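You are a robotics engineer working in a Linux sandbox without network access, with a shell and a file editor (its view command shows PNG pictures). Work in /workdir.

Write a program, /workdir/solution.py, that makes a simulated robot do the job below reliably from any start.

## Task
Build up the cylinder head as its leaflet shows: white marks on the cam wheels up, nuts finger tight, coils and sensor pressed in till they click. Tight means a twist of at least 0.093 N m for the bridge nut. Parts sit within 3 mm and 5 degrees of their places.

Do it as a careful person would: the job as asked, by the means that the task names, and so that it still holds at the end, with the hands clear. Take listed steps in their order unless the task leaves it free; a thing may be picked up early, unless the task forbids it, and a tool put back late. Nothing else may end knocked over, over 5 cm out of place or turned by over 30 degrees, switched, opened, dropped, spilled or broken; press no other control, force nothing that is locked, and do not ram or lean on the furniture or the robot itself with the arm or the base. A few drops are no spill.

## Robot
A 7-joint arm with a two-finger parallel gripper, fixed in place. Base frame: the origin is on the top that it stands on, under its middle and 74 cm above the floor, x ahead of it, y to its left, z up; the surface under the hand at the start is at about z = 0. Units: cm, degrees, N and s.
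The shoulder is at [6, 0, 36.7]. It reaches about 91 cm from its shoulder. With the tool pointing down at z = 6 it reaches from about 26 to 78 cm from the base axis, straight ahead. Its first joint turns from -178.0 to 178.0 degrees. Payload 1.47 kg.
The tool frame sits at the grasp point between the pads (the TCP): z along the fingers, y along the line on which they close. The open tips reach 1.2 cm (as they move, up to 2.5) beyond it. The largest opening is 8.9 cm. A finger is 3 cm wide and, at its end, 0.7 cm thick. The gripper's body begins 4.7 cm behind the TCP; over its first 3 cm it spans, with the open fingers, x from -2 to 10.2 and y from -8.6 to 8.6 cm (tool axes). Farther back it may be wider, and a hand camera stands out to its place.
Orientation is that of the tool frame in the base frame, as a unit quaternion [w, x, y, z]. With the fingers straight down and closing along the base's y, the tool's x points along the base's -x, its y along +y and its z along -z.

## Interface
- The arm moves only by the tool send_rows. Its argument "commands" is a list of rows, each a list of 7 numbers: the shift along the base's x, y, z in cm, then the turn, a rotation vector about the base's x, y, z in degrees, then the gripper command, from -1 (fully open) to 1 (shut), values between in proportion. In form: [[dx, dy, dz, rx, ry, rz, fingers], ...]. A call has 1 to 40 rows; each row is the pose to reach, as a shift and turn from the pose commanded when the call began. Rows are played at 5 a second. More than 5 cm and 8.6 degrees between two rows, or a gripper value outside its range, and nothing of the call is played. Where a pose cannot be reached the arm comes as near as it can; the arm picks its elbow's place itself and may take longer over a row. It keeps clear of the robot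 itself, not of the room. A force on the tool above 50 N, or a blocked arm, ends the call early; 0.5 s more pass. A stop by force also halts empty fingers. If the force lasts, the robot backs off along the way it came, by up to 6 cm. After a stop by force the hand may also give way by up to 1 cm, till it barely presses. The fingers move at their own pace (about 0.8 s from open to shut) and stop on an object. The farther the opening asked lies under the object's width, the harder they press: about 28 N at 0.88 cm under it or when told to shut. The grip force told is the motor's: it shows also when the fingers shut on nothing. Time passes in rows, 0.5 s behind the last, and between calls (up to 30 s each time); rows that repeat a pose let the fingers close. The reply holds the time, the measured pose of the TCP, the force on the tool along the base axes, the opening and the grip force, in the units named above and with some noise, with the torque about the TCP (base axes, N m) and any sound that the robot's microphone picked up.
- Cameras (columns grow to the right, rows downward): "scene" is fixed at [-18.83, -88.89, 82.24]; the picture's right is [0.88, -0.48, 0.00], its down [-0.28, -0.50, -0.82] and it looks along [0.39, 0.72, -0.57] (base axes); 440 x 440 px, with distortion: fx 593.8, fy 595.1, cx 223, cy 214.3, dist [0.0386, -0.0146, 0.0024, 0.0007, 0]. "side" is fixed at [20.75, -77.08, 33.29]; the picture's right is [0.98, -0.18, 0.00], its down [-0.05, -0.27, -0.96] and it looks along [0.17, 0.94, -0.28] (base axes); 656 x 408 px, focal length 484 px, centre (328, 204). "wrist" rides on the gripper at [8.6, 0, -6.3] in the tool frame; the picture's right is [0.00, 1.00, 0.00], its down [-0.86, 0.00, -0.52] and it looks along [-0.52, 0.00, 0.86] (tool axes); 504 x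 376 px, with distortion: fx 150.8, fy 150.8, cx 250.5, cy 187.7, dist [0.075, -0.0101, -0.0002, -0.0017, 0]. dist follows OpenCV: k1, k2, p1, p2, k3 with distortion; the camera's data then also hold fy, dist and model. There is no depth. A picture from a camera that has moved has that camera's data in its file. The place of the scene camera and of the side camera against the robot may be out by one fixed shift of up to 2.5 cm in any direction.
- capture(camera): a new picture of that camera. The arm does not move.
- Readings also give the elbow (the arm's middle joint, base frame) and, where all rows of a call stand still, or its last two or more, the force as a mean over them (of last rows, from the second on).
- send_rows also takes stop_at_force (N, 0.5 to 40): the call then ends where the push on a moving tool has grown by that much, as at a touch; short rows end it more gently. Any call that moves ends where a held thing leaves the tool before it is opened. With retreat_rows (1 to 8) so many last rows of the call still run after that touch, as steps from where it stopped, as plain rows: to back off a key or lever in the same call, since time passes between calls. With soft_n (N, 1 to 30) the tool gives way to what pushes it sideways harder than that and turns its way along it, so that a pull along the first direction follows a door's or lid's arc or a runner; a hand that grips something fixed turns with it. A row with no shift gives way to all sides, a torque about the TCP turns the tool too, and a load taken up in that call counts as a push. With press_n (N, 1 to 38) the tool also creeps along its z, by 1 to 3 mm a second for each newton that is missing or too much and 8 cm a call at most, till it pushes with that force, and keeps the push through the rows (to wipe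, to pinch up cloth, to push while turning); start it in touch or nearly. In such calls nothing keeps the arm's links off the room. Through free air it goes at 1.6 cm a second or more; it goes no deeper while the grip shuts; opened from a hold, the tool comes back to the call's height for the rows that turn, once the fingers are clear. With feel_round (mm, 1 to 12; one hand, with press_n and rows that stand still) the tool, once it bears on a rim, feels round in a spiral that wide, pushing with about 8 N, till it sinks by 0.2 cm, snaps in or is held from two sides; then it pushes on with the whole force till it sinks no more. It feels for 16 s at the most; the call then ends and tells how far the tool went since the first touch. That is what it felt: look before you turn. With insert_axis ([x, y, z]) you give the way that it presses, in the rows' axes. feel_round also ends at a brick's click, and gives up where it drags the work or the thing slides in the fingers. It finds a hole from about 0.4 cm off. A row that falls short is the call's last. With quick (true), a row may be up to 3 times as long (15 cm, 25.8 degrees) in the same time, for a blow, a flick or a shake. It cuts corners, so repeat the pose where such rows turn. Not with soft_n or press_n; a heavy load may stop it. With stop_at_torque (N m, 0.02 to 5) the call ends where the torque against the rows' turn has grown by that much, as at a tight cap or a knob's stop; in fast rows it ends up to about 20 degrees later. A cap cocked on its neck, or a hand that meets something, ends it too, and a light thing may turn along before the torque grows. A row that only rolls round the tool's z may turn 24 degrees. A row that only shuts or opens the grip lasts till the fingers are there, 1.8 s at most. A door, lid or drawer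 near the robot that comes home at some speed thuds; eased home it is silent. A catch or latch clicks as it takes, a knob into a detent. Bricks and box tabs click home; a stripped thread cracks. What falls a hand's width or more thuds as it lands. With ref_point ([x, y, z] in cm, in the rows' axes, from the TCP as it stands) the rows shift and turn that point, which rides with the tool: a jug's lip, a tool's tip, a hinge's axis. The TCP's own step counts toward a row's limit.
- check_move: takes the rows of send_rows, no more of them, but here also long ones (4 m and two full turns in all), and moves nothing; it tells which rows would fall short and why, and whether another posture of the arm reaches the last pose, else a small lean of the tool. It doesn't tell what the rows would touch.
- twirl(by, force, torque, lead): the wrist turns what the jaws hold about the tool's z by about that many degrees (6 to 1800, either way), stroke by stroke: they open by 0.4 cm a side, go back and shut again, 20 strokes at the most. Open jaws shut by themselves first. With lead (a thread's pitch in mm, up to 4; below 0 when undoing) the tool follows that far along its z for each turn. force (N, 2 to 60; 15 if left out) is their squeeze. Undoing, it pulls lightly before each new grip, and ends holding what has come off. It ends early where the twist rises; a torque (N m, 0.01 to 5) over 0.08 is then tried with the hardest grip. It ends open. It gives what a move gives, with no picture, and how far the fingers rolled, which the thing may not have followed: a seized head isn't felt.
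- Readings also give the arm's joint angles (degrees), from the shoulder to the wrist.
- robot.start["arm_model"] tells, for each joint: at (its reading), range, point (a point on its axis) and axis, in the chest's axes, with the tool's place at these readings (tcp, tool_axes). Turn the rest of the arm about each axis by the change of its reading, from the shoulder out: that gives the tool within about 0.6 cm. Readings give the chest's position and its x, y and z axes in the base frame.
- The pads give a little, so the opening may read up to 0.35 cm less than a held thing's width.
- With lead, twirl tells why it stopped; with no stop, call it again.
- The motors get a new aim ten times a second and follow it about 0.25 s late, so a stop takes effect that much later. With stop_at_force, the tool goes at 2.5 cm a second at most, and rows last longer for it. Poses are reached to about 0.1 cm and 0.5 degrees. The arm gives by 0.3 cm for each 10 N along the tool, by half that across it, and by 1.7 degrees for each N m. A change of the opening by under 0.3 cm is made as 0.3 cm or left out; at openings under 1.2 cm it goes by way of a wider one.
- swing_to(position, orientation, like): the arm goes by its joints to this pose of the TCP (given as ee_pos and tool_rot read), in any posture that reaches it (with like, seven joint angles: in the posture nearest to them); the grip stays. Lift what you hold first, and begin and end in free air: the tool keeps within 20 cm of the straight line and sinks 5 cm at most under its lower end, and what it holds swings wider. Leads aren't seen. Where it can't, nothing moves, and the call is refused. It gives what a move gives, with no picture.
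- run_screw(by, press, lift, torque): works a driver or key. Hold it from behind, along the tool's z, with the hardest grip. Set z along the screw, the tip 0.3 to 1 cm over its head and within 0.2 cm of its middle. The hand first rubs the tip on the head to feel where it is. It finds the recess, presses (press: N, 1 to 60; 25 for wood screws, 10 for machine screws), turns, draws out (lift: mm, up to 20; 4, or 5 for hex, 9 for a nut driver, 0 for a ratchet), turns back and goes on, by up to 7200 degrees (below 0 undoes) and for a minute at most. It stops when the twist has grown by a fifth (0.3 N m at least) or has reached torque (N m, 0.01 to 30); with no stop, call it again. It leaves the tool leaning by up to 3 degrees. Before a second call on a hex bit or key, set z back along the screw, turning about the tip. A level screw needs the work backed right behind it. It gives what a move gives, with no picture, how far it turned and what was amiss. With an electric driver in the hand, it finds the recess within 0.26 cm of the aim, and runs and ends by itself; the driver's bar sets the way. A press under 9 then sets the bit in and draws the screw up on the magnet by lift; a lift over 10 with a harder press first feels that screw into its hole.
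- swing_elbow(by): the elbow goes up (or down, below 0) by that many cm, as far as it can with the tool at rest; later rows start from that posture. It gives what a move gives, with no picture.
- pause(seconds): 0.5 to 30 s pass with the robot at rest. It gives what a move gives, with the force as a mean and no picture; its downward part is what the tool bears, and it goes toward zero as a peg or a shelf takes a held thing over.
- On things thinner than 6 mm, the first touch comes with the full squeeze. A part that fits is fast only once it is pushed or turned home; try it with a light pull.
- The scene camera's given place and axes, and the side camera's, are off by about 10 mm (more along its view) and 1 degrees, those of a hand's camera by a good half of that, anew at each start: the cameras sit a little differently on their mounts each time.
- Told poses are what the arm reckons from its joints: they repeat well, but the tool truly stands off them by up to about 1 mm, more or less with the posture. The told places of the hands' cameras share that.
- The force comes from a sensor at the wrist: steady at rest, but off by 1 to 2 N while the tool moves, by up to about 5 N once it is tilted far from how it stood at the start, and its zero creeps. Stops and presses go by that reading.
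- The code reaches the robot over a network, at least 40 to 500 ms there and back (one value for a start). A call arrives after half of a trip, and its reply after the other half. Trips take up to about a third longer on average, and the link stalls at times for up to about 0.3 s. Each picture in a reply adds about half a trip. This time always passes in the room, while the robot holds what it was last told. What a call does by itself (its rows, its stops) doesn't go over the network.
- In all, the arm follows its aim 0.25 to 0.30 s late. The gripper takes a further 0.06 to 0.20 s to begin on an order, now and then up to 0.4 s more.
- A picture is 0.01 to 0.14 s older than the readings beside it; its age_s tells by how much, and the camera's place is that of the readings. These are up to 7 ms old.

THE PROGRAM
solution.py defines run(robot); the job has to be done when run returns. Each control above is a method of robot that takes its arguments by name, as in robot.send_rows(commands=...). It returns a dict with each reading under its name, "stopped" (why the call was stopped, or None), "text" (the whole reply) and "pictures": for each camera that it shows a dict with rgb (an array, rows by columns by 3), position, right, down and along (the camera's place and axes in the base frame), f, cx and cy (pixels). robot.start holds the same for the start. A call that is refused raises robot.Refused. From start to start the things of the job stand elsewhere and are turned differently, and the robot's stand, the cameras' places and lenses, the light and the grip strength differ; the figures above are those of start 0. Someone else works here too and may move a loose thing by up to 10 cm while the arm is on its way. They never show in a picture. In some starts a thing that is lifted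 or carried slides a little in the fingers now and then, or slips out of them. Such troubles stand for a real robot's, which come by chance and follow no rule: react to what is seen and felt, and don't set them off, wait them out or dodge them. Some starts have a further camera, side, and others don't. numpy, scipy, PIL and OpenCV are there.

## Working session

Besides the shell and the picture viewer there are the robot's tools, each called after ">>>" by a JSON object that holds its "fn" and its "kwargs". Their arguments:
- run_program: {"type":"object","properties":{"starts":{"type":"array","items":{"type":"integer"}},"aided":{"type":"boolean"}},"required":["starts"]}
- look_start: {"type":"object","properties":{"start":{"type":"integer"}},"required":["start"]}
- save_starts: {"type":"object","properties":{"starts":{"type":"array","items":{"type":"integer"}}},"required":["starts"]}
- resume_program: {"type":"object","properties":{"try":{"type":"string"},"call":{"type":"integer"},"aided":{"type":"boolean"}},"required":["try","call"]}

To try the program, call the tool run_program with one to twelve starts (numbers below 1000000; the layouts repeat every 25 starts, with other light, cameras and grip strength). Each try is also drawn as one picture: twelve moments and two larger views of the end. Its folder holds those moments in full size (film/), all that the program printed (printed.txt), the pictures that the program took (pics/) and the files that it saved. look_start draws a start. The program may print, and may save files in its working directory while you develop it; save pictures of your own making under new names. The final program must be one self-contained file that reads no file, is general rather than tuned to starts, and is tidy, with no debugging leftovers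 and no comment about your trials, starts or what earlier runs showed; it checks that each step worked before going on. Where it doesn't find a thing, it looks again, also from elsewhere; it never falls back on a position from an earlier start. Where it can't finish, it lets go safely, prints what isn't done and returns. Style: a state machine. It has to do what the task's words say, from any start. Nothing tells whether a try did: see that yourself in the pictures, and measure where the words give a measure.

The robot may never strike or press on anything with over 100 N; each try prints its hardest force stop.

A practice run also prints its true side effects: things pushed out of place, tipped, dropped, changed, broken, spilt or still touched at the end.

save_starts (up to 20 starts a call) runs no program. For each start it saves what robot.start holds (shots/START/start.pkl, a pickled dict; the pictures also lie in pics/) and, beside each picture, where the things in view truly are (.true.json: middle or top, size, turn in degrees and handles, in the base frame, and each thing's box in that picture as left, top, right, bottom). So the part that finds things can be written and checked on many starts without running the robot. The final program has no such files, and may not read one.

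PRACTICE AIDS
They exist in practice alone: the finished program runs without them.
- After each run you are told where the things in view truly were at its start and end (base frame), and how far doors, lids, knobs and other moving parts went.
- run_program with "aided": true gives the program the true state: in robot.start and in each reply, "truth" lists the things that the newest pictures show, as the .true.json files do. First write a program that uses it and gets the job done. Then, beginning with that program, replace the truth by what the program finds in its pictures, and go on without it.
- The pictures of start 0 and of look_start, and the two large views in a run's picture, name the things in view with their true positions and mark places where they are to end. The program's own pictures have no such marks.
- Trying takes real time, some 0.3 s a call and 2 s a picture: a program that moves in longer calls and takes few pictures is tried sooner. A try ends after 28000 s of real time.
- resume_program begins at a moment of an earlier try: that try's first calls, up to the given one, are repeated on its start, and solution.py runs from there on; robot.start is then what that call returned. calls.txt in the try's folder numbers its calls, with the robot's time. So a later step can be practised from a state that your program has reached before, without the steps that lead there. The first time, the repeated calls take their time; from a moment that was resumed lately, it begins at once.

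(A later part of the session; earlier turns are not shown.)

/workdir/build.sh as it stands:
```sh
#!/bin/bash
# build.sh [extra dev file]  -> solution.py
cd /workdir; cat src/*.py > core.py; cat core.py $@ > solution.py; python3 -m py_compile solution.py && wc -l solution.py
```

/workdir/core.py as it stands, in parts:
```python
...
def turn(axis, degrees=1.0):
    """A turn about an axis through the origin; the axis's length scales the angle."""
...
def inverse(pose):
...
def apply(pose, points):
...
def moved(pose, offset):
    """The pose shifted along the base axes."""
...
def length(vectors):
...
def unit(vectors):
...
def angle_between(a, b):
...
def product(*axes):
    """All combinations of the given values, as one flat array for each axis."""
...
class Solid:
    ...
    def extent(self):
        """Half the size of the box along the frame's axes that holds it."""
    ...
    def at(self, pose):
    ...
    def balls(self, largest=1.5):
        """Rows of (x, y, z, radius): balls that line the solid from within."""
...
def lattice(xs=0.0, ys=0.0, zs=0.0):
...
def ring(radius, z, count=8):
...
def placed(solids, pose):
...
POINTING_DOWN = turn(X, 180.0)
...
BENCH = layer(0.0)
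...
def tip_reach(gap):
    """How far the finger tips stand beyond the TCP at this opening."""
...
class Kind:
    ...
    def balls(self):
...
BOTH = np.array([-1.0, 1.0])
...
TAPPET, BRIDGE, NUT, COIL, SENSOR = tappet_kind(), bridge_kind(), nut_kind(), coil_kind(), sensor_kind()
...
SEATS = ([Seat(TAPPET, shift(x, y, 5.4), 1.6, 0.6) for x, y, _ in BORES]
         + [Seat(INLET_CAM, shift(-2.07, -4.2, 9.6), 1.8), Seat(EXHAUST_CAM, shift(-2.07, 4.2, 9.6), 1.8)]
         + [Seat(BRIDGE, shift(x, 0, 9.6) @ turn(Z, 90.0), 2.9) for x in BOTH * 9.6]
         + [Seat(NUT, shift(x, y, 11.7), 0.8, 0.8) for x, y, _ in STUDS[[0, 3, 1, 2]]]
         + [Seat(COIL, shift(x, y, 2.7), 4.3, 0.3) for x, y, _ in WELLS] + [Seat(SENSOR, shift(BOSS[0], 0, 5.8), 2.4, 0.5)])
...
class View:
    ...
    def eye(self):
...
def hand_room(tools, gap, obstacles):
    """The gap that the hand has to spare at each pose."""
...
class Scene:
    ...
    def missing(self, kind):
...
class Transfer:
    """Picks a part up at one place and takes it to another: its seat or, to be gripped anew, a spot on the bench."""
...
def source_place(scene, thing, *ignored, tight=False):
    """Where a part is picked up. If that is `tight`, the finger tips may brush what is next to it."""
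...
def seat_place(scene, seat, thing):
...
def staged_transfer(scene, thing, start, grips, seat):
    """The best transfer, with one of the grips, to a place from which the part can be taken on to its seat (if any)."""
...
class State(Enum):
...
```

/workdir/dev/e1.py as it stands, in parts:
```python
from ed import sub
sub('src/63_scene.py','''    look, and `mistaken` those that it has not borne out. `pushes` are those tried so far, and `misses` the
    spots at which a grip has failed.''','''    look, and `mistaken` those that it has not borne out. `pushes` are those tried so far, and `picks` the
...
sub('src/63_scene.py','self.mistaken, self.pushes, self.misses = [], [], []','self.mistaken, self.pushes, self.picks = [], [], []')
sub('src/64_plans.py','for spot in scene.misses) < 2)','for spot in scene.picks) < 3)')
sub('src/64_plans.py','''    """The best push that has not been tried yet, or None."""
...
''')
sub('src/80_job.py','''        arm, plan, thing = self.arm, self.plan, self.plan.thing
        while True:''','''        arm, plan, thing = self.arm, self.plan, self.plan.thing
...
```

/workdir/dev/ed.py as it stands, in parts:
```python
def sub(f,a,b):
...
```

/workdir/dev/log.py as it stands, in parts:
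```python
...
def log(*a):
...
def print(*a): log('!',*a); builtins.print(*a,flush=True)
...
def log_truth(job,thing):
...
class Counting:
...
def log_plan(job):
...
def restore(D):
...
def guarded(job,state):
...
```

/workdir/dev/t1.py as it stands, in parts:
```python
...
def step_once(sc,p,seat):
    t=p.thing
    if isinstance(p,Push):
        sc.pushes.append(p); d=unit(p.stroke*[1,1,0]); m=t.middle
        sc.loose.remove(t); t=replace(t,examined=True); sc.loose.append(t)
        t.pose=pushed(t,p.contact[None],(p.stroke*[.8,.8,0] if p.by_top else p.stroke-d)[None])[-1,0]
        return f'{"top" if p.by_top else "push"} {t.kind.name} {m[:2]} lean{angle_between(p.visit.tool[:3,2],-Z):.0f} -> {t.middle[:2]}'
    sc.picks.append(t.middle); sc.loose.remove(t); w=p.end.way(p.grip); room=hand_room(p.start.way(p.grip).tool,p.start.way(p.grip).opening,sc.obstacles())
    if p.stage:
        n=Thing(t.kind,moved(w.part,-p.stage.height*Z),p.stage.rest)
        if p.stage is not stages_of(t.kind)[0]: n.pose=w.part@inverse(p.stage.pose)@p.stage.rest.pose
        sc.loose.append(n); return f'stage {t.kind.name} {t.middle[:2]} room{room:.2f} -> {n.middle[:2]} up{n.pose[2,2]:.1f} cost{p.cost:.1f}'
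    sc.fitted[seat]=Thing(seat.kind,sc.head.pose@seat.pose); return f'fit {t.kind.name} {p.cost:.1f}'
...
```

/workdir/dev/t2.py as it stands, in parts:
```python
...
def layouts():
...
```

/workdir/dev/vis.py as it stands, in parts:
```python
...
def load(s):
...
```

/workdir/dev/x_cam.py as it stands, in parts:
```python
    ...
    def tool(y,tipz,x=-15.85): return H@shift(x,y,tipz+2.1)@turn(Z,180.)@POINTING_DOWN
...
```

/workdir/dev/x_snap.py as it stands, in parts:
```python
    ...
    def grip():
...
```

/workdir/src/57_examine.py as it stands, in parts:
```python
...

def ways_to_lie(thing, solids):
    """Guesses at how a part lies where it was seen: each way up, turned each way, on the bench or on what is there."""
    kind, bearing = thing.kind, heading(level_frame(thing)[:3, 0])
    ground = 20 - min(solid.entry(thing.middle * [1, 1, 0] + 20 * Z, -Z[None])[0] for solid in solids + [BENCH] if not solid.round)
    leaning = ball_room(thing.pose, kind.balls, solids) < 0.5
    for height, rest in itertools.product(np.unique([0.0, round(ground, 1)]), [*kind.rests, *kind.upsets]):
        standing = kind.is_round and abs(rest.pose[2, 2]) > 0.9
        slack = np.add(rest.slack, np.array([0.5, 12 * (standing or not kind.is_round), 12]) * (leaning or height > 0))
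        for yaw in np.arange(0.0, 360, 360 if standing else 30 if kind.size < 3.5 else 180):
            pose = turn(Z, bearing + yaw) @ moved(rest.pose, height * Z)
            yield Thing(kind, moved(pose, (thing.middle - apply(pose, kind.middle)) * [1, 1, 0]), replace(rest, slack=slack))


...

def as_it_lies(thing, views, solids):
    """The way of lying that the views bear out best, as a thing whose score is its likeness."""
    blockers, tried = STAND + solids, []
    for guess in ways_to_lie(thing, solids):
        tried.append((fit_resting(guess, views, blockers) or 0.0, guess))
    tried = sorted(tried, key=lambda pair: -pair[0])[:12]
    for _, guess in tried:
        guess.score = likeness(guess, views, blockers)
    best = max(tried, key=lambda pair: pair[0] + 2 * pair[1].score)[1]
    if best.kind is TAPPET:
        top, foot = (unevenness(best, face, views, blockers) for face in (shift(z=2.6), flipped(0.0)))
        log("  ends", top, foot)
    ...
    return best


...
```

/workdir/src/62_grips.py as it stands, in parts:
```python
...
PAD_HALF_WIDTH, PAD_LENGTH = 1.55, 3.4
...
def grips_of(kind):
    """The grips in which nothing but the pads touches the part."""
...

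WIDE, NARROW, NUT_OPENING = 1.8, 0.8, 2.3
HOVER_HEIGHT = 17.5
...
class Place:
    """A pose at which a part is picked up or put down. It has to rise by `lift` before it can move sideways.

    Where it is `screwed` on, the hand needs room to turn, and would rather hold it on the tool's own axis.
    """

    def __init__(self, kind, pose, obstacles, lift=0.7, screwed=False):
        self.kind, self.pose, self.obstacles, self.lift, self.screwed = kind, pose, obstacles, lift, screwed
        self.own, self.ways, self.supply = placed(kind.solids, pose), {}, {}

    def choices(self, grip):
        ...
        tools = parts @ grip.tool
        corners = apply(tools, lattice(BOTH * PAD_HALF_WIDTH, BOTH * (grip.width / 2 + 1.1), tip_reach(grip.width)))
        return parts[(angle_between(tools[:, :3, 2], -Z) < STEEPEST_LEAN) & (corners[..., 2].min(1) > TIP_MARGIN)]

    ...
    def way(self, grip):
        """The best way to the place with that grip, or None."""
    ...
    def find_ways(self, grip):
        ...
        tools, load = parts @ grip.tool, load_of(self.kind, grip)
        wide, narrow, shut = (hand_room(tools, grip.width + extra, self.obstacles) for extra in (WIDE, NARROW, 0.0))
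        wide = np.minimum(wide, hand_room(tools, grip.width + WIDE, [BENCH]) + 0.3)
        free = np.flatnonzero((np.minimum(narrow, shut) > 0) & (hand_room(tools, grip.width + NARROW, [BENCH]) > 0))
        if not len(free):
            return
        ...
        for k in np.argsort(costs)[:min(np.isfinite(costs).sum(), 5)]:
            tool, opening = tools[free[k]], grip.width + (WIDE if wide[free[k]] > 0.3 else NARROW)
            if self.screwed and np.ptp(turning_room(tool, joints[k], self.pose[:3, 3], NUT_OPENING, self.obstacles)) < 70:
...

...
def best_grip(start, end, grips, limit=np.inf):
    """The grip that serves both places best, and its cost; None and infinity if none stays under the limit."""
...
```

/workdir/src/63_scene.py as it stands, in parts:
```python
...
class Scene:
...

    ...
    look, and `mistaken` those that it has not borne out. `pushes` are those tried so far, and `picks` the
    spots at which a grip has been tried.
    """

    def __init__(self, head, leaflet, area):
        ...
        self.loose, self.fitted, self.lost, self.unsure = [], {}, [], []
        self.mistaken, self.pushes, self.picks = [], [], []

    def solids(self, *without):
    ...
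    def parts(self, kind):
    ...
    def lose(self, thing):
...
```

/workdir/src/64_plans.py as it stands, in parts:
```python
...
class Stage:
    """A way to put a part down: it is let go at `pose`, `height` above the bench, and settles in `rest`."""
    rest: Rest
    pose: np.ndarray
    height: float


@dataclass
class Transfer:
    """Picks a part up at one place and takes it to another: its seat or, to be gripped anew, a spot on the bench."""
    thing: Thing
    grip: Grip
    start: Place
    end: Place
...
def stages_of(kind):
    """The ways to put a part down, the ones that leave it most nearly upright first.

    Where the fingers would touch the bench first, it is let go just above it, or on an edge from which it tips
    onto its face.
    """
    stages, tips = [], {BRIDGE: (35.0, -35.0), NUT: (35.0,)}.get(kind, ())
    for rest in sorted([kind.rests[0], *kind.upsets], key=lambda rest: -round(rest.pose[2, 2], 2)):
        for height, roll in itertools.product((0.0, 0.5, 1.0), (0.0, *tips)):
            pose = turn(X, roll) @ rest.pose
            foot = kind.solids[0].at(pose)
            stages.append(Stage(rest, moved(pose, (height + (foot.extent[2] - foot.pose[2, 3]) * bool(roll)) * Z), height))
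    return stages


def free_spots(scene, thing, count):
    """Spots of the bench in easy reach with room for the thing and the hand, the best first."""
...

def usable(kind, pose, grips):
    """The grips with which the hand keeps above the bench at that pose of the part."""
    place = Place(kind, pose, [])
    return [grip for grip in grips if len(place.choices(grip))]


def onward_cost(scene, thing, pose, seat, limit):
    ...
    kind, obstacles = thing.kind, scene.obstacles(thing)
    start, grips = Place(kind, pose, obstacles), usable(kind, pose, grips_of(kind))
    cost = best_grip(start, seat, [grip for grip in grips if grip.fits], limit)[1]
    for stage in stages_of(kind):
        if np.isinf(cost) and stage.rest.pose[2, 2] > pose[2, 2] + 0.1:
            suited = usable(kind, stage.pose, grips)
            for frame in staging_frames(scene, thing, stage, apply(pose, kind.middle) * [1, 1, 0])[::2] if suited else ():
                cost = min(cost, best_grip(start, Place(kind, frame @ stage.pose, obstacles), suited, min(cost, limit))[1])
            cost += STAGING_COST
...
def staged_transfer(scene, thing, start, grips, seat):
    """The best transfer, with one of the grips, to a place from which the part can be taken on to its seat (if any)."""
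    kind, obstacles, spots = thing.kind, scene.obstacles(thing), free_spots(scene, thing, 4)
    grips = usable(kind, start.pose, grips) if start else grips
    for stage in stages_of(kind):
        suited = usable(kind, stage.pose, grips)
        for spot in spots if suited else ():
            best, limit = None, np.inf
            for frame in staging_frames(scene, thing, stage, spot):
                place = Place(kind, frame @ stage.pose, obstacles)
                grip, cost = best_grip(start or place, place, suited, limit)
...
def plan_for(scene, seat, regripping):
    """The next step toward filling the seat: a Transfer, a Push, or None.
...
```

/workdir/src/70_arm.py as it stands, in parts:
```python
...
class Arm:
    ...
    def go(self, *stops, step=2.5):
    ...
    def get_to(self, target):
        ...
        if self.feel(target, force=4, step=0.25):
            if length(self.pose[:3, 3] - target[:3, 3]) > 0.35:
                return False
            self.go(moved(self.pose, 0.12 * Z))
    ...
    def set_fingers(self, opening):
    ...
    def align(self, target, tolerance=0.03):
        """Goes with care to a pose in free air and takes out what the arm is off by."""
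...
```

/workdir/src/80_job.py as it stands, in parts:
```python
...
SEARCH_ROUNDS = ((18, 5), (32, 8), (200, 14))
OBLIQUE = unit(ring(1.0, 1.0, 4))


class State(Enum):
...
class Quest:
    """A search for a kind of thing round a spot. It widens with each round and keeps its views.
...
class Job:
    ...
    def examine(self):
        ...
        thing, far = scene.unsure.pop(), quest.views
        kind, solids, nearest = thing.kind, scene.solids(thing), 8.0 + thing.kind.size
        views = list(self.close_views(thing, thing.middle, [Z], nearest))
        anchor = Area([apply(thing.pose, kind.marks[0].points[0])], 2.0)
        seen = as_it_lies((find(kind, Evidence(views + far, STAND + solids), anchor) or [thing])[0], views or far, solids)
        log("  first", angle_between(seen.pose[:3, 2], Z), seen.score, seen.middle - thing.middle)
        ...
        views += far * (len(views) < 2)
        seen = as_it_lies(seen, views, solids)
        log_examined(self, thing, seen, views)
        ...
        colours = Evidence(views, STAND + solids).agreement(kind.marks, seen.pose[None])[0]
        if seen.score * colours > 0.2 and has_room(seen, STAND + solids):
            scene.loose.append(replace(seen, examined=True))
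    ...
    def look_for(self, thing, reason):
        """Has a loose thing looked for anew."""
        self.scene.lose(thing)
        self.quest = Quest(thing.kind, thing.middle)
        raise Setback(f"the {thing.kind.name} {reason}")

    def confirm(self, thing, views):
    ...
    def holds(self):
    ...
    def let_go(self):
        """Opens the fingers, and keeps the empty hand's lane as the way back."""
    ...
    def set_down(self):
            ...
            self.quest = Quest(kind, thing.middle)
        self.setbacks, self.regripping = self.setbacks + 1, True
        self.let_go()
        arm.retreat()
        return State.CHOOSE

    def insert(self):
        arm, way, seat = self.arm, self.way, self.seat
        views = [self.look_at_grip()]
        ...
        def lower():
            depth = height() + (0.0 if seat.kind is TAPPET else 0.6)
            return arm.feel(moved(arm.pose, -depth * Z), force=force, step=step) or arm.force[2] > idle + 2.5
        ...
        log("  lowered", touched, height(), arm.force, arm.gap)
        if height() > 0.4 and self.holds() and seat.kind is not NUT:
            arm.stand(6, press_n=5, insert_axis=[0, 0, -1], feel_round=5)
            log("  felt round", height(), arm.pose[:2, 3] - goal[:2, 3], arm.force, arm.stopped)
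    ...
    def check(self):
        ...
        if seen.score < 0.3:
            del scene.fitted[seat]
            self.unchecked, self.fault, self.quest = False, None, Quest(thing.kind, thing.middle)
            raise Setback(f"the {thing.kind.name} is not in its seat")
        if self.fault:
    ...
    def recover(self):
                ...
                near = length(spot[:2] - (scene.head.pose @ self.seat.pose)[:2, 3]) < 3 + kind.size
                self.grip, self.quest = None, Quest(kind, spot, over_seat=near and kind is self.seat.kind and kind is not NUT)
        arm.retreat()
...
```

```bash
cd /workdir/dev; export OMP_NUM_THREADS=1; cp -r ../src ../src_041; grep -n "TIP_MARGIN\b.*=\|HAND_MARGIN.*=" ../src/*.py | head; cat > e2.py <<'EOF'
from ed import sub
G,P,J,E,S='src/62_grips.py','src/64_plans.py','src/80_job.py','src/57_examine.py','src/63_scene.py'
# tipping stages
sub(G,'WIDE, NARROW, NUT_OPENING = 1.8, 0.8, 2.3','WIDE, NARROW, SNUG, NUT_OPENING = 1.8, 0.8, 0.45, 2.3')
sub(G,'''    Where it is `screwed` on, the hand needs room to turn, and would rather hold it on the tool's own axis.
    """

    def __init__(self, kind, pose, obstacles, lift=0.7, screwed=False):
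        self.kind, self.pose, self.obstacles, self.lift, self.screwed = kind, pose, obstacles, lift, screwed
        self.own, self.ways, self.supply = placed(kind.solids, pose), {}, {}
''','''    Where it is `screwed` on, the hand needs room to turn, and would rather hold it on the tool's own axis. The
    fingers open by the first of the `plays` more than its width if there is room for that, else by the second.
    """

    def __init__(self, kind, pose, obstacles, lift=0.7, screwed=False, plays=(WIDE, NARROW)):
        self.kind, self.pose, self.obstacles, self.lift, self.screwed = kind, pose, obstacles, lift, screwed
        self.plays, self.own, self.ways, self.supply = plays, placed(kind.solids, pose), {}, {}
''')
sub(G,'''        corners = apply(tools, lattice(BOTH * PAD_HALF_WIDTH, BOTH * (grip.width / 2 + 1.1), tip_reach(grip.width)))''',
'''        corners = apply(tools, lattice(BOTH * PAD_HALF_WIDTH, BOTH * (grip.width + self.plays[1] + 1.4) / 2, tip_reach(grip.width)))''')
sub(G,'''        wide, narrow, shut = (hand_room(tools, grip.width + extra, self.obstacles) for extra in (WIDE, NARROW, 0.0))
        wide = np.minimum(wide, hand_room(tools, grip.width + WIDE, [BENCH]) + 0.3)
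        free = np.flatnonzero((np.minimum(narrow, shut) > 0) & (hand_room(tools, grip.width + NARROW, [BENCH]) > 0))
''','''        most, least = np.add(grip.width, self.plays).tolist()
        wide, narrow, shut = (hand_room(tools, opening, self.obstacles) for opening in (most, least, grip.width))
        wide = np.minimum(wide, hand_room(tools, most, [BENCH]) + 0.3)
        free = np.flatnonzero((np.minimum(narrow, shut) > 0) & (hand_room(tools, least, [BENCH]) > 0))
''')
sub(G,'tools[free[k]], grip.width + (WIDE if wide[free[k]] > 0.3 else NARROW)','tools[free[k]], most if wide[free[k]] > 0.3 else least')
sub(P,'''    """A way to put a part down: it is let go at `pose`, `height` above the bench, and settles in `rest`."""
    rest: Rest
    pose: np.ndarray
    height: float
''','''    """A way to put a part down: it is let go at `pose`, `height` above the bench, and settles in `rest`.

    One that is put down `on_edge` is tipped onto its face by drawing the barely opened fingers back over it.
    """
    rest: Rest
    pose: np.ndarray
    height: float
    on_edge: bool = False

    def place(self, kind, frame=np.eye(4), obstacles=()):
        return Place(kind, frame @ self.pose, list(obstacles), plays=(SNUG, SNUG) if self.on_edge else (WIDE, NARROW))
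''')
sub(P,'''    Where the fingers would touch the bench first, it is let go just above it, or on an edge from which it tips
    onto its face.
    """
    stages, tips = [], {BRIDGE: (35.0, -35.0), NUT: (35.0,)}.get(kind, ())
    for rest in sorted([kind.rests[0], *kind.upsets], key=lambda rest: -round(rest.pose[2, 2], 2)):
        for height, roll in itertools.product((0.0, 0.5, 1.0), (0.0, *tips)):
            pose = turn(X, roll) @ rest.pose
            foot = kind.solids[0].at(pose)
            stages.append(Stage(rest, moved(pose, (height + (foot.extent[2] - foot.pose[2, 3]) * bool(roll)) * Z), height))
    return stages
''','''    Where the fingers would touch the bench first, it is put on an edge, or let go just above the bench.
    """
    stages = []
    for rest in sorted([kind.rests[0], *kind.upsets], key=lambda rest: -round(rest.pose[2, 2], 2)):
        stages.append(Stage(rest, rest.pose, 0.0))
        for roll in {BRIDGE: (40.0, -40.0), NUT: (35.0,)}.get(kind, ()):
            pose = turn(X, roll) @ rest.pose
            foot = kind.solids[0].at(pose)
            stages.append(Stage(rest, moved(pose, (foot.extent[2] - foot.pose[2, 3]) * Z), 0.0, True))
        stages += [Stage(rest, moved(rest.pose, height * Z), height) for height in (0.5, 1.0)]
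    return stages


def makeshift_stages(kind, grip):
    """Ways to put down a part that is held so that no other will do: upright, or just as it hangs from the hand."""
    for height, pose in itertools.product((0.0, 1.0, 2.5), (np.eye(4), POINTING_DOWN @ inverse(grip.tool))):
        lowest = np.min(apply(pose, kind.balls[:, :3])[:, 2] - kind.balls[:, 3])
        yield Stage(kind.rests[0], moved(pose, (height - lowest) * Z), height)
''')
sub(P,'''def usable(kind, pose, grips):
    """The grips with which the hand keeps above the bench at that pose of the part."""
    place = Place(kind, pose, [])
    return''','''def usable(place, grips):
    """The grips with which the hand keeps above the bench at the place."""
    return''')
sub(P,'''    start, grips = Place(kind, pose, obstacles), usable(kind, pose, grips_of(kind))
''','''    start = Place(kind, pose, obstacles)
    grips = usable(start, grips_of(kind))
''')
sub(P,'''            suited = usable(kind, stage.pose, grips)
            for frame''','''            suited = usable(stage.place(kind), grips)
            for frame''')
sub(P,'best_grip(start, Place(kind, frame @ stage.pose, obstacles), suited,','best_grip(start, stage.place(kind, frame, obstacles), suited,')
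sub(P,'''    grips = usable(kind, start.pose, grips) if start else grips
    for stage in stages_of(kind):
        suited = usable(kind, stage.pose, grips)
''','''    grips = usable(start, grips) if start else grips
    for stage in [*stages_of(kind), *(() if start else makeshift_stages(kind, grips[0]))]:
        suited = usable(stage.place(kind), grips)
''')
sub(P,'place = Place(kind, frame @ stage.pose, obstacles)','place = stage.place(kind, frame, obstacles)')
sub(P,'''    """The best transfer, with one of the grips, to a place from which the part can be taken on to its seat (if any)."""''',
'''    """The best transfer, with one of the grips, to a place from which the part can be taken on to its seat (if any).

    Without a `start`, the part is in the hand already.
    """''')
sub(J,'''        self.setbacks, self.regripping = self.setbacks + 1, True
        self.let_go()
''','''        self.setbacks, self.regripping = self.setbacks + 1, True
        if stage.on_edge:
            self.grip = None
            arm.set_fingers(arm.gap + SNUG)
            arm.go(moved(arm.pose, 0.1 * Z - 2.0 * unit(arm.pose[:3, 2] * [1, 1, 0])), step=0.15)
        self.let_go()
''')
# examine
sub(J,'if seen.score * colours > 0.2 and has_room','if seen.score * max(colours, 0.33) > 0.2 and has_room')
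sub(E,'''def ways_to_lie(thing, solids):
    """Guesses at how a part lies where it was seen: each way up, turned each way, on the bench or on what is there."""''',
'''def ways_to_lie(thing, solids, upset):
    """Guesses at how a part lies where it was seen: each way up, turned each way, on the bench or on what is there.

    It can only be upside down if a part of its kind has been `upset`.
    """''')
sub(E,'''    for height, rest in itertools.product(np.unique([0.0, round(ground, 1)]), [*kind.rests, *kind.upsets]):''',
'''    rests = [rest for rest in (*kind.rests, *kind.upsets) if upset or rest.pose[2, 2] > -0.9]
    for height, rest in itertools.product(np.unique([0.0, round(ground, 1)]), rests):''')
sub(E,'def as_it_lies(thing, views, solids):','def as_it_lies(thing, views, solids, upset):')
sub(E,'ways_to_lie(thing, solids):\n        tried','ways_to_lie(thing, solids, upset):\n        tried')
sub(E,'    if best.kind is TAPPET:','    if best.kind is TAPPET and (upset or abs(best.pose[2, 2]) < 0.9):')
sub(J,'''        kind, solids, nearest = thing.kind, scene.solids(thing), 8.0 + thing.kind.size
''','''        kind, solids, nearest, upset = thing.kind, scene.solids(thing), 8.0 + thing.kind.size, thing.kind in scene.upset
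''')
sub(J,'[thing])[0], views or far, solids)','[thing])[0], views or far, solids, upset)')
sub(J,'seen = as_it_lies(seen, views, solids)','seen = as_it_lies(seen, views, solids, upset)')
sub(S,'''    spots at which a grip has been tried.''','''    spots at which a grip has been tried. Parts of the kinds in `upset` have fallen or been let go unseen.''')
sub(S,'self.mistaken, self.pushes, self.picks = [], [], []','self.mistaken, self.pushes, self.picks, self.upset = [], [], [], set()')
sub(J,'''            self.scene.lose(thing)
            self.quest = Quest(kind, thing.middle)
''','''            self.scene.lose(thing)
            self.scene.upset.add(kind)
            self.quest = Quest(kind, thing.middle)
''')
sub(J,'''                self.grip, self.quest = None, Quest(kind, spot,''','''                scene.upset.add(kind)
                self.grip, self.quest = None, Quest(kind, spot,''')
sub(J,'''            del scene.fitted[seat]
''','''            del scene.fitted[seat]
            scene.upset.add(thing.kind)
''')
# insert
sub(J,'''(0.0 if seat.kind is TAPPET else 0.6)''','''(0.0 if seat.kind is TAPPET else 0.9)''')
sub(J,'''        if height() > 0.4 and self.holds() and seat.kind is not NUT:
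''','''        for offset in POKES if seat.kind is TAPPET else ():
            if height() > 0.4 and self.holds():
                arm.go(moved(arm.pose, 0.3 * Z))
                arm.align(moved(goal, offset + height() * Z))
                lower()
                log("  poked", offset, height(), arm.force)
        if height() > 0.4 and self.holds() and seat.kind not in (TAPPET, NUT):
''')
sub(J,'''OBLIQUE = unit(ring(1.0, 1.0, 4))
''','''OBLIQUE = unit(ring(1.0, 1.0, 4))
POKES = np.r_[ring(0.15, 0, 6), ring(0.28, 0, 9)][:, [1, 0, 2]] * -1  # where a tappet that bears on its bore's rim is tried next
''')
sub('src/70_arm.py','''            if length(self.pose[:3, 3] - target[:3, 3]) > 0.35:
''','''            log("  short", self.pose[:3, 3] - target[:3, 3], self.force, self.torque)
            if length(self.pose[:3, 3] - target[:3, 3]) > 0.35:
''')
EOF
python3 e2.py; cd ..; grep -n "usable(" src/*.py; ./build.sh dev/log.py; cd dev; cat > t4.py <<'EOF'
from t1 import *
from t2 import layouts
L=layouts()
for l in (0,2,13):
  for kind in (BRIDGE,NUT,TAPPET):
    for rest in kind.upsets:
        D=pickle.load(open(L[l],'rb')); sc,cam=restore(D); t=sc.parts(kind)[0]
        sc.loose=[x for x in sc.loose if x.kind is not kind or x is t]
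        spot=free_spots(sc,t,3)[2]; t.pose=moved(turn(Z,20.0)@rest.pose,spot); t.rest=rest
        seat=next(s for s in SEATS if s.kind is kind); out=[]
        for n in range(5):
            t0=time.time(); p=plan_for(sc,seat,n>0)
            if p is None: out.append('NONE'); break
            x=f' [edge{p.stage.on_edge} h{p.stage.height} room{hand_room(p.end.way(p.grip).tool,p.end.way(p.grip).opening,[BENCH]):.2f} lean{angle_between(p.end.way(p.grip).tool[:3,2],-Z):.0f}]' if getattr(p,'stage',None) else ''
            out.append(step_once(sc,p,seat)+x+f' {time.time()-t0:.0f}s')
            if seat in sc.fitted: break
        print(l,kind.name,round(rest.pose[2,2],1),' | '.join(out),flush=True)
EOF
timeout 500 python3 t4.py
```

```text
../src/60_paths.py:7:TIP_MARGIN, HAND_MARGIN, LINK_MARGIN, SWING_MARGIN = 0.12, 0.5, 1.0, 1.5
src/64_plans.py:103:def usable(place, grips):
src/64_plans.py:112:    grips = usable(start, grips_of(kind))
src/64_plans.py:116:            suited = usable(stage.place(kind), grips)
src/64_plans.py:129:    grips = usable(start, grips) if start else grips
src/64_plans.py:131:        suited = usable(stage.place(kind), grips)
2973 solution.py
0 bridge 0.0 stage bridge [ 9.72 53.84] room5.50 -> [ 7.13 44.93] up0.2 cost3.3 [edgeTrue h0.0 room0.09 lean50] 1s | stage bridge [ 7.13 44.93] room5.50 -> [ 7.13 44.93] up0.2 cost3.7 [edgeTrue h0.0 room0.09 lean50] 1s | stage bridge [ 7.13 44.93] room5.50 -> [ 7.13 44.93] up0.2 cost3.7 [edgeTrue h0.0 room0.09 lean50] 1s | stage bridge [ 7.13 44.93] room5.50 -> [ 7.13 44.93] up0.2 cost3.7 [edgeTrue h0.0 room0.09 lean50] 1s | stage bridge [ 7.13 44.93] room5.50 -> [ 7.13 44.93] up0.2 cost3.7 [edgeTrue h0.0 room0.09 lean50] 1s
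0 bridge -1.0 stage bridge [ 9.35 54.85] room5.50 -> [ 8.97 47.44] up0.0 cost5.2 [edgeTrue h0.0 room0.08 lean50] 1s | stage bridge [ 8.97 47.44] room5.50 -> [ 7.13 44.93] up0.2 cost3.4 [edgeTrue h0.0 room0.09 lean50] 1s | stage bridge [ 7.13 44.93] room5.50 -> [ 7.13 44.93] up0.2 cost3.7 [edgeTrue h0.0 room0.09 lean50] 1s | stage bridge [ 7.13 44.93] room5.50 -> [ 7.13 44.93] up0.2 cost3.7 [edgeTrue h0.0 room0.09 lean50] 1s | stage bridge [ 7.13 44.93] room5.50 -> [ 7.13 44.93] up0.2 cost3.7 [edgeTrue h0.0 room0.09 lean50] 1s
0 nut -0.1 stage nut [ 2.56 42.68] room4.97 -> [ 2.2  42.61] up0.7 cost5.0 [edgeTrue h0.0 room0.38 lean62] 1s | stage nut [ 2.2  42.61] room4.81 -> [ 1.93 42.45] up1.0 cost5.1 [edgeFalse h0.0 room0.33 lean45] 0s | fit nut 1.1 0s
0 nut -1.0 stage nut [ 1.93 42.45] room0.89 -> [ 1.93 42.45] up-0.1 cost8.6 [edgeFalse h1.0 room0.41 lean23] 2s | stage nut [ 1.93 42.45] room5.50 -> [ 2.2  42.61] up0.7 cost5.0 [edgeTrue h0.0 room0.38 lean62] 1s | stage nut [ 2.2  42.61] room4.81 -> [ 1.93 42.45] up1.0 cost5.1 [edgeFalse h0.0 room0.33 lean45] 0s | fit nut 1.1 0s
0 tappet 0.0 stage tappet [ 3.15 42.9 ] room0.73 -> [ 1.93 42.45] up1.0 cost5.3 [edgeFalse h0.0 room0.24 lean60] 1s | fit tappet 1.2 0s
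0 tappet -1.0 stage tappet [ 1.93 42.45] room0.92 -> [ 1.93 42.45] up0.0 cost6.5 [edgeFalse h0.0 room0.24 lean30] 4s | stage tappet [ 1.93 42.45] room0.87 -> [ 1.93 42.45] up1.0 cost5.0 [edgeFalse h0.0 room0.29 lean30] 1s | fit tappet 1.2 0s
2 bridge 0.0 stage bridge [14.14 50.34] room5.50 -> [23.46 48.95] up0.2 cost3.5 [edgeTrue h0.0 room0.09 lean50] 0s | stage bridge [23.46 48.95] room5.17 -> [23.46 48.95] up0.2 cost3.8 [edgeTrue h0.0 room0.09 lean50] 0s | stage bridge [23.46 48.95] room5.17 -> [23.46 48.95] up0.2 cost3.8 [edgeTrue h0.0 room0.09 lean50] 0s | stage bridge [23.46 48.95] room5.17 -> [23.46 48.95] up0.2 cost3.8 [edgeTrue h0.0 room0.09 lean50] 0s | stage bridge [23.46 48.95] room5.17 -> [23.46 48.95] up0.2 cost3.8 [edgeTrue h0.0 room0.09 lean50] 0s
2 bridge -1.0 stage bridge [13.78 51.35] room5.50 -> [23.34 48.99] up0.0 cost5.0 [edgeTrue h0.0 room0.08 lean50] 1s | stage bridge [23.34 48.99] room4.46 -> [23.46 48.95] up0.2 cost3.5 [edgeTrue h0.0 room0.09 lean50] 0s | stage bridge [23.46 48.95] room5.17 -> [23.46 48.95] up0.2 cost3.8 [edgeTrue h0.0 room0.09 lean50] 0s | stage bridge [23.46 48.95] room5.17 -> [23.46 48.95] up0.2 cost3.8 [edgeTrue h0.0 room0.09 lean50] 0s | stage bridge [23.46 48.95] room5.17 -> [23.46 48.95] up0.2 cost3.8 [edgeTrue h0.0 room0.09 lean50] 0s
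2 nut -0.1 stage nut [ 44.16 -42.64] room5.50 -> [ 36.37 -35.34] up0.6 cost4.7 [edgeTrue h0.0 room0.15 lean63] 0s | stage nut [ 36.37 -35.34] room5.50 -> [ 36.09 -35.43] up1.0 cost5.2 [edgeFalse h0.0 room0.32 lean60] 0s | fit nut 2.8 0s
2 nut -1.0 stage nut [ 43.53 -42.87] room5.50 -> [ 36.09 -35.43] up-0.1 cost8.2 [edgeFalse h1.0 room0.41 lean23] 1s | stage nut [ 36.09 -35.43] room5.50 -> [ 36.37 -35.34] up0.6 cost4.7 [edgeTrue h0.0 room0.15 lean63] 0s | stage nut [ 36.37 -35.34] room5.50 -> [ 36.09 -35.43] up1.0 cost5.2 [edgeFalse h0.0 room0.32 lean60] 0s | fit nut 2.8 0s
2 tappet 0.0 fit tappet 4.1 1s
2 tappet -1.0 stage tappet [ 41.05 -40.39] room5.50 -> [ 33.61 -32.95] up0.0 cost5.5 [edgeFalse h0.0 room0.24 lean30] 4s | fit tappet 4.0 1s
13 bridge 0.0 stage bridge [ 7.24 32.27] room2.67 -> [16.53 33.35] up0.2 cost3.5 [edgeTrue h0.0 room0.09 lean50] 1s | stage bridge [16.53 33.35] room5.50 -> [16.53 33.35] up0.2 cost3.9 [edgeTrue h0.0 room0.09 lean50] 1s | stage bridge [16.53 33.35] room5.50 -> [16.53 33.35] up0.2 cost3.9 [edgeTrue h0.0 room0.09 lean50] 1s | stage bridge [16.53 33.35] room5.50 -> [16.53 33.35] up0.2 cost3.9 [edgeTrue h0.0 room0.09 lean50] 1s | stage bridge [16.53 33.35] room5.50 -> [16.53 33.35] up0.2 cost3.9 [edgeTrue h0.0 room0.09 lean50] 1s
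13 bridge -1.0 stage bridge [ 6.87 33.28] room3.67 -> [16.65 32.91] up-1.0 cost5.0 [edgeTrue h0.0 room0.08 lean50] 1s | stage bridge [16.65 32.91] room5.06 -> [16.65 32.91] up-1.0 cost5.0 [edgeTrue h0.0 room0.08 lean50] 1s | stage bridge [16.65 32.91] room5.06 -> [16.65 32.91] up-1.0 cost5.0 [edgeTrue h0.0 room0.08 lean50] 1s | stage bridge [16.65 32.91] room5.06 -> [16.65 32.91] up-1.0 cost5.0 [edgeTrue h0.0 room0.08 lean50] 1s | stage bridge [16.65 32.91] room5.06 -> [16.65 32.91] up-1.0 cost5.0 [edgeTrue h0.0 room0.08 lean50] 1s
13 nut -0.1 stage nut [  5.03 -28.96] room4.94 -> [  1.61 -39.3 ] up0.8 cost4.7 [edgeTrue h0.0 room0.15 lean63] 1s | stage nut [  1.61 -39.3 ] room5.50 -> [  1.93 -39.18] up1.0 cost4.9 [edgeFalse h0.0 room0.33 lean45] 0s | fit nut 2.7 0s
13 nut -1.0 stage nut [  4.4  -29.19] room5.50 -> [  1.93 -39.18] up-0.1 cost8.4 [edgeFalse h1.0 room0.14 lean68] 2s | stage nut [  1.93 -39.18] room5.50 -> [  1.61 -39.3 ] up0.8 cost4.7 [edgeTrue h0.0 room0.15 lean63] 1s | stage nut [  1.61 -39.3 ] room5.50 -> [  1.93 -39.18] up1.0 cost4.9 [edgeFalse h0.0 room0.33 lean45] 0s | fit nut 2.7 0s
13 tappet 0.0 stage tappet [  3.15 -33.74] room1.69 -> [  1.93 -44.18] up1.0 cost5.6 [edgeFalse h0.0 room0.24 lean60] 3s | fit tappet 2.7 2s
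13 tappet -1.0 stage tappet [  1.93 -34.18] room5.50 -> [  1.93 -44.18] up0.0 cost6.2 [edgeFalse h0.0 room0.19 lean60] 4s | stage tappet [  1.93 -44.18] room5.50 -> [  1.93 -44.18] up1.0 cost4.7 [edgeFalse h0.0 room0.29 lean30] 3s | fit tappet 2.7 2s
```

```bash
cd /workdir/dev; export OMP_NUM_THREADS=1; sed -i 's/n.pose=w.part@inverse(p.stage.pose)@p.stage.rest.pose/n.pose=p.end.pose@inverse(p.stage.pose)@p.stage.rest.pose/' t1.py; sed -i 's/(BRIDGE,NUT,TAPPET)/(BRIDGE,NUT)/' t4.py; timeout 500 python3 t4.py | cut -c1-330; cat x_snap.py | head -40
```

```text
0 bridge 0.0 stage bridge [ 9.72 53.84] room5.50 -> [ 7.57 44.92] up1.0 cost3.3 [edgeTrue h0.0 room0.09 lean50] 1s | fit bridge 0.7 0s
0 bridge -1.0 stage bridge [ 9.35 54.85] room5.50 -> [ 8.97 47.44] up0.0 cost5.2 [edgeTrue h0.0 room0.08 lean50] 1s | stage bridge [ 8.97 47.44] room5.50 -> [ 7.57 44.92] up1.0 cost3.4 [edgeTrue h0.0 room0.09 lean50] 1s | fit bridge 0.7 0s
0 nut -0.1 stage nut [ 2.56 42.68] room4.97 -> [ 2.17 42.75] up1.0 cost5.0 [edgeTrue h0.0 room0.38 lean62] 1s | fit nut 1.2 0s
0 nut -1.0 stage nut [ 1.93 42.45] room0.89 -> [ 1.93 42.45] up-0.1 cost8.6 [edgeFalse h1.0 room0.41 lean23] 2s | stage nut [ 1.93 42.45] room5.50 -> [ 2.17 42.75] up1.0 cost5.0 [edgeTrue h0.0 room0.38 lean62] 1s | fit nut 1.2 0s
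2 bridge 0.0 stage bridge [14.14 50.34] room5.50 -> [23.04 49.1 ] up1.0 cost3.5 [edgeTrue h0.0 room0.09 lean50] 0s | fit bridge 1.0 0s
2 bridge -1.0 stage bridge [13.78 51.35] room5.50 -> [23.34 48.99] up0.0 cost5.0 [edgeTrue h0.0 room0.08 lean50] 1s | stage bridge [23.34 48.99] room4.46 -> [23.04 49.1 ] up1.0 cost3.5 [edgeTrue h0.0 room0.09 lean50] 0s | fit bridge 1.0 0s
2 nut -0.1 stage nut [ 44.16 -42.64] room5.50 -> [ 36.39 -35.18] up1.0 cost4.7 [edgeTrue h0.0 room0.15 lean63] 0s | fit nut 2.8 0s
2 nut -1.0 stage nut [ 43.53 -42.87] room5.50 -> [ 36.09 -35.43] up-0.1 cost8.2 [edgeFalse h1.0 room0.41 lean23] 1s | stage nut [ 36.09 -35.43] room5.50 -> [ 36.39 -35.18] up1.0 cost4.7 [edgeTrue h0.0 room0.15 lean63] 0s | fit nut 2.8 0s
13 bridge 0.0 stage bridge [ 7.24 32.27] room2.67 -> [16.11 33.49] up1.0 cost3.5 [edgeTrue h0.0 room0.09 lean50] 1s | fit bridge 1.6 0s
13 bridge -1.0 stage bridge [ 6.87 33.28] room3.67 -> [16.88 33.64] up0.0 cost5.0 [edgeTrue h0.0 room0.08 lean50] 1s | stage bridge [16.88 33.64] room4.12 -> [16.11 33.49] up1.0 cost3.5 [edgeTrue h0.0 room0.09 lean50] 1s | fit bridge 1.6 0s
13 nut -0.1 stage nut [  5.03 -28.96] room4.94 -> [  1.63 -39.42] up1.0 cost4.7 [edgeTrue h0.0 room0.15 lean63] 1s | fit nut 2.7 0s
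13 nut -1.0 stage nut [  4.4  -29.19] room5.50 -> [  1.93 -39.18] up-0.1 cost8.4 [edgeFalse h1.0 room0.14 lean68] 2s | stage nut [  1.93 -39.18] room5.50 -> [  1.63 -39.42] up1.0 cost4.7 [edgeTrue h0.0 room0.15 lean63] 1s | fit nut 2.7 0s
def experiment(job,robot):
    arm=job.arm; sc=job.scene; thing=sc.fitted[job.seat]
    top = thing.middle + (thing.kind.middle[2] + 0.3 + 0.4) * Z
    arm.set_fingers(0.0)
    touch = job.arrive_at_one(touches(sc, thing, top[None], -0.6 * Z, SPINS@POINTING_DOWN))
    log('lean',angle_between(touch.tool[:3,2],-Z),touch.tool[:3,3],top,robot.n)
    arm.descend(*touch.lane.stops[-2::-1], moved(touch.tool, 1.5 * Z))
    def ramp(**opt):
        start=arm.pose; arm.clicked=False; out=[]
        for _ in range(22):
            off=(arm.pose-start)[:3,3]
            if arm.clicked or arm.force[2]>47 or off[2]<-1: break
            ok=arm.sweep(moved(arm.pose,np.outer(np.linspace(0,1,8),-off*[1,1,0]-(0.3 if arm.force[2]<18 else 0.16)*Z)),**opt)
            out.append(f'{arm.force[2]:.1f}/{arm.pose[2,3]-start[2,3]:.2f}'+('' if ok else '!'))
            if not ok: log('   ',arm.stopped[:120],arm.gap)
        log('ramp',arm.clicked,start[2,3],' '.join(out),arm.gap)
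    def grip():
        arm.go(moved(touch.tool,1.0*Z)); arm.set_fingers(5.0); arm.go(moved(touch.tool,-3.0*Z),step=1); arm.align(moved(touch.tool,-4.0*Z)); arm.set_fingers(0.0); log('grip',arm.gap,robot.last['grip_force'])
    def unplug():
        start=arm.pose; out=[]
        for _ in range(14):
            arm.sweep(moved(arm.pose,np.outer(np.linspace(0,1,4),0.45*Z-(arm.pose-start)[:3,3]*[1,1,0]))); out.append(f'{arm.force[2]:.1f}/{arm.pose[2,3]-start[2,3]:.2f}')
            if arm.pose[2,3]-start[2,3]>0.7: break
        log('pull',' '.join(out)); arm.feel(moved(start,-0.5*Z),force=4,step=0.1); log('back',arm.pose[2,3]-start[2,3],arm.force)
    rnd=np.random.default_rng(1); tip=apply(touch.tool,[0,0,2.45])
    for k in range(36):
        lean=turn(Z,rnd.uniform(0,360))@turn(Y,20.0); lean=lean@turn(Z,-heading(lean[:3,0])); T=lean@moved(touch.tool,-touch.tool[:3,3])
        corners=apply(T,lattice(BOTH*PAD_HALF_WIDTH,BOTH*0.7,tip_reach(0.0))); low=corners[np.argmin(corners[:,2])]; T=moved(T,tip-low)
        arm.go(moved(T,1.0*Z)); arm.align(moved(T,0.0*Z)); log('TIP',k)
        if arm.feel(moved(T, -1.5 * Z), force=3, step=0.1): ramp(stop_at_force=12)
        arm.go(moved(T,1.0*Z)); grip(); unplug(); log('GRIP',k); ramp(stop_at_force=12); unplug(); arm.set_fingers(5.0); arm.go(moved(touch.tool,1.5*Z)); arm.set_fingers(0.0)
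    return State.DONE
def run(robot):
    robot=Counting(robot); D=pickle.load(open('/workdir/runs/036_start69/state1684.pkl','rb')); robot.n=1733
    robot.start=dict(robot.r.pause(seconds=.5)); robot.start['pictures']=robot.r.capture(camera='wrist')['pictures']
    job=Job(robot); arm=job.arm; job.scene,arm.camera=restore(D); sc=job.scene; arm.opening=arm.gap
    sc.loose=[t for t in sc.loose if t.kind is not COIL]; job.quest=Quest(COIL,np.array([43,40,0.]))
    arm.go(moved(arm.pose,9*Z),step=1)
    job.press=lambda: experiment(job,robot)
    guarded(job,State.CHOOSE)
```

```bash
cd /workdir/dev; export OMP_NUM_THREADS=1; cat > x_tip.py <<'EOF'
class XJob(Job):
    script=[(BRIDGE,0),(BRIDGE,-1),(BRIDGE,0),(BRIDGE,1),(BRIDGE,0),(BRIDGE,1),(NUT,0),(NUT,1),'coil','coil']
    at=None; rnd=np.random.default_rng(3); force=False
    def choose(self):
        global stages_of
        sc=self.scene
        self.setbacks=0
        if sc.unsure or self.quest and (not self.quest.rounds or sc.missing(self.quest.kind) and self.quest.rounds<3): return super().choose()
        if self.script:
            item=self.script[0]; self.script=self.script[1:]; self.quest=None
            if item=='coil':
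                self.seat=SEATS[16]; up=[t for t in sc.parts(COIL) if t.pose[2,2]>0.9]
                if not up: return self.choose()
                t=up[0]; st,en=source_place(sc,t),seat_place(sc,self.seat,None); g,c=best_grip(st,en,[g for g in grips_of(COIL) if g.fits])
                if not g: return self.choose()
                self.plan=Transfer(t,g,st,en,c); self.force=True; log_plan(self); return State.PICK
            kind,up=item; self.seat=next(s for s in SEATS if s.kind is kind)
            t=min(sc.parts(kind),key=lambda t:-t.examined*100+abs(length(t.middle)-45))
            log('XX want',kind.name,up,'now',t.pose[2,2],log_truth(self,t))
            real=stages_of; want=[s for s in real(kind) if round(s.rest.pose[2,2])==up]
            stages_of=lambda k:want
            try: self.plan=staged_transfer(sc,t,source_place(sc,t),grips_of(kind),None)
            finally: stages_of=real
            if not self.plan: log('XX no plan'); return self.choose()
            log_plan(self); return State.PICK
        if sum(s.kind is TAPPET for s in sc.fitted)>=6: return State.FINISH
        return super().choose()
    def carry(self):
        if self.force: self.force=False; self.misfits=5
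        return super().carry()
    def locate_head(self,views):
        p=super().locate_head(views)
        if self.grip:
            off=apply(turn(Z,self.rnd.uniform(0,360)),[self.rnd.uniform(.12,.22),0,0]); log('XX off',off); p=moved(p,off)
        return p
def run(robot):
    guarded(XJob(Counting(robot)),State.SURVEY)
EOF
cd ..; ./build.sh dev/log.py dev/x_tip.py
```

```text
3010 solution.py
```

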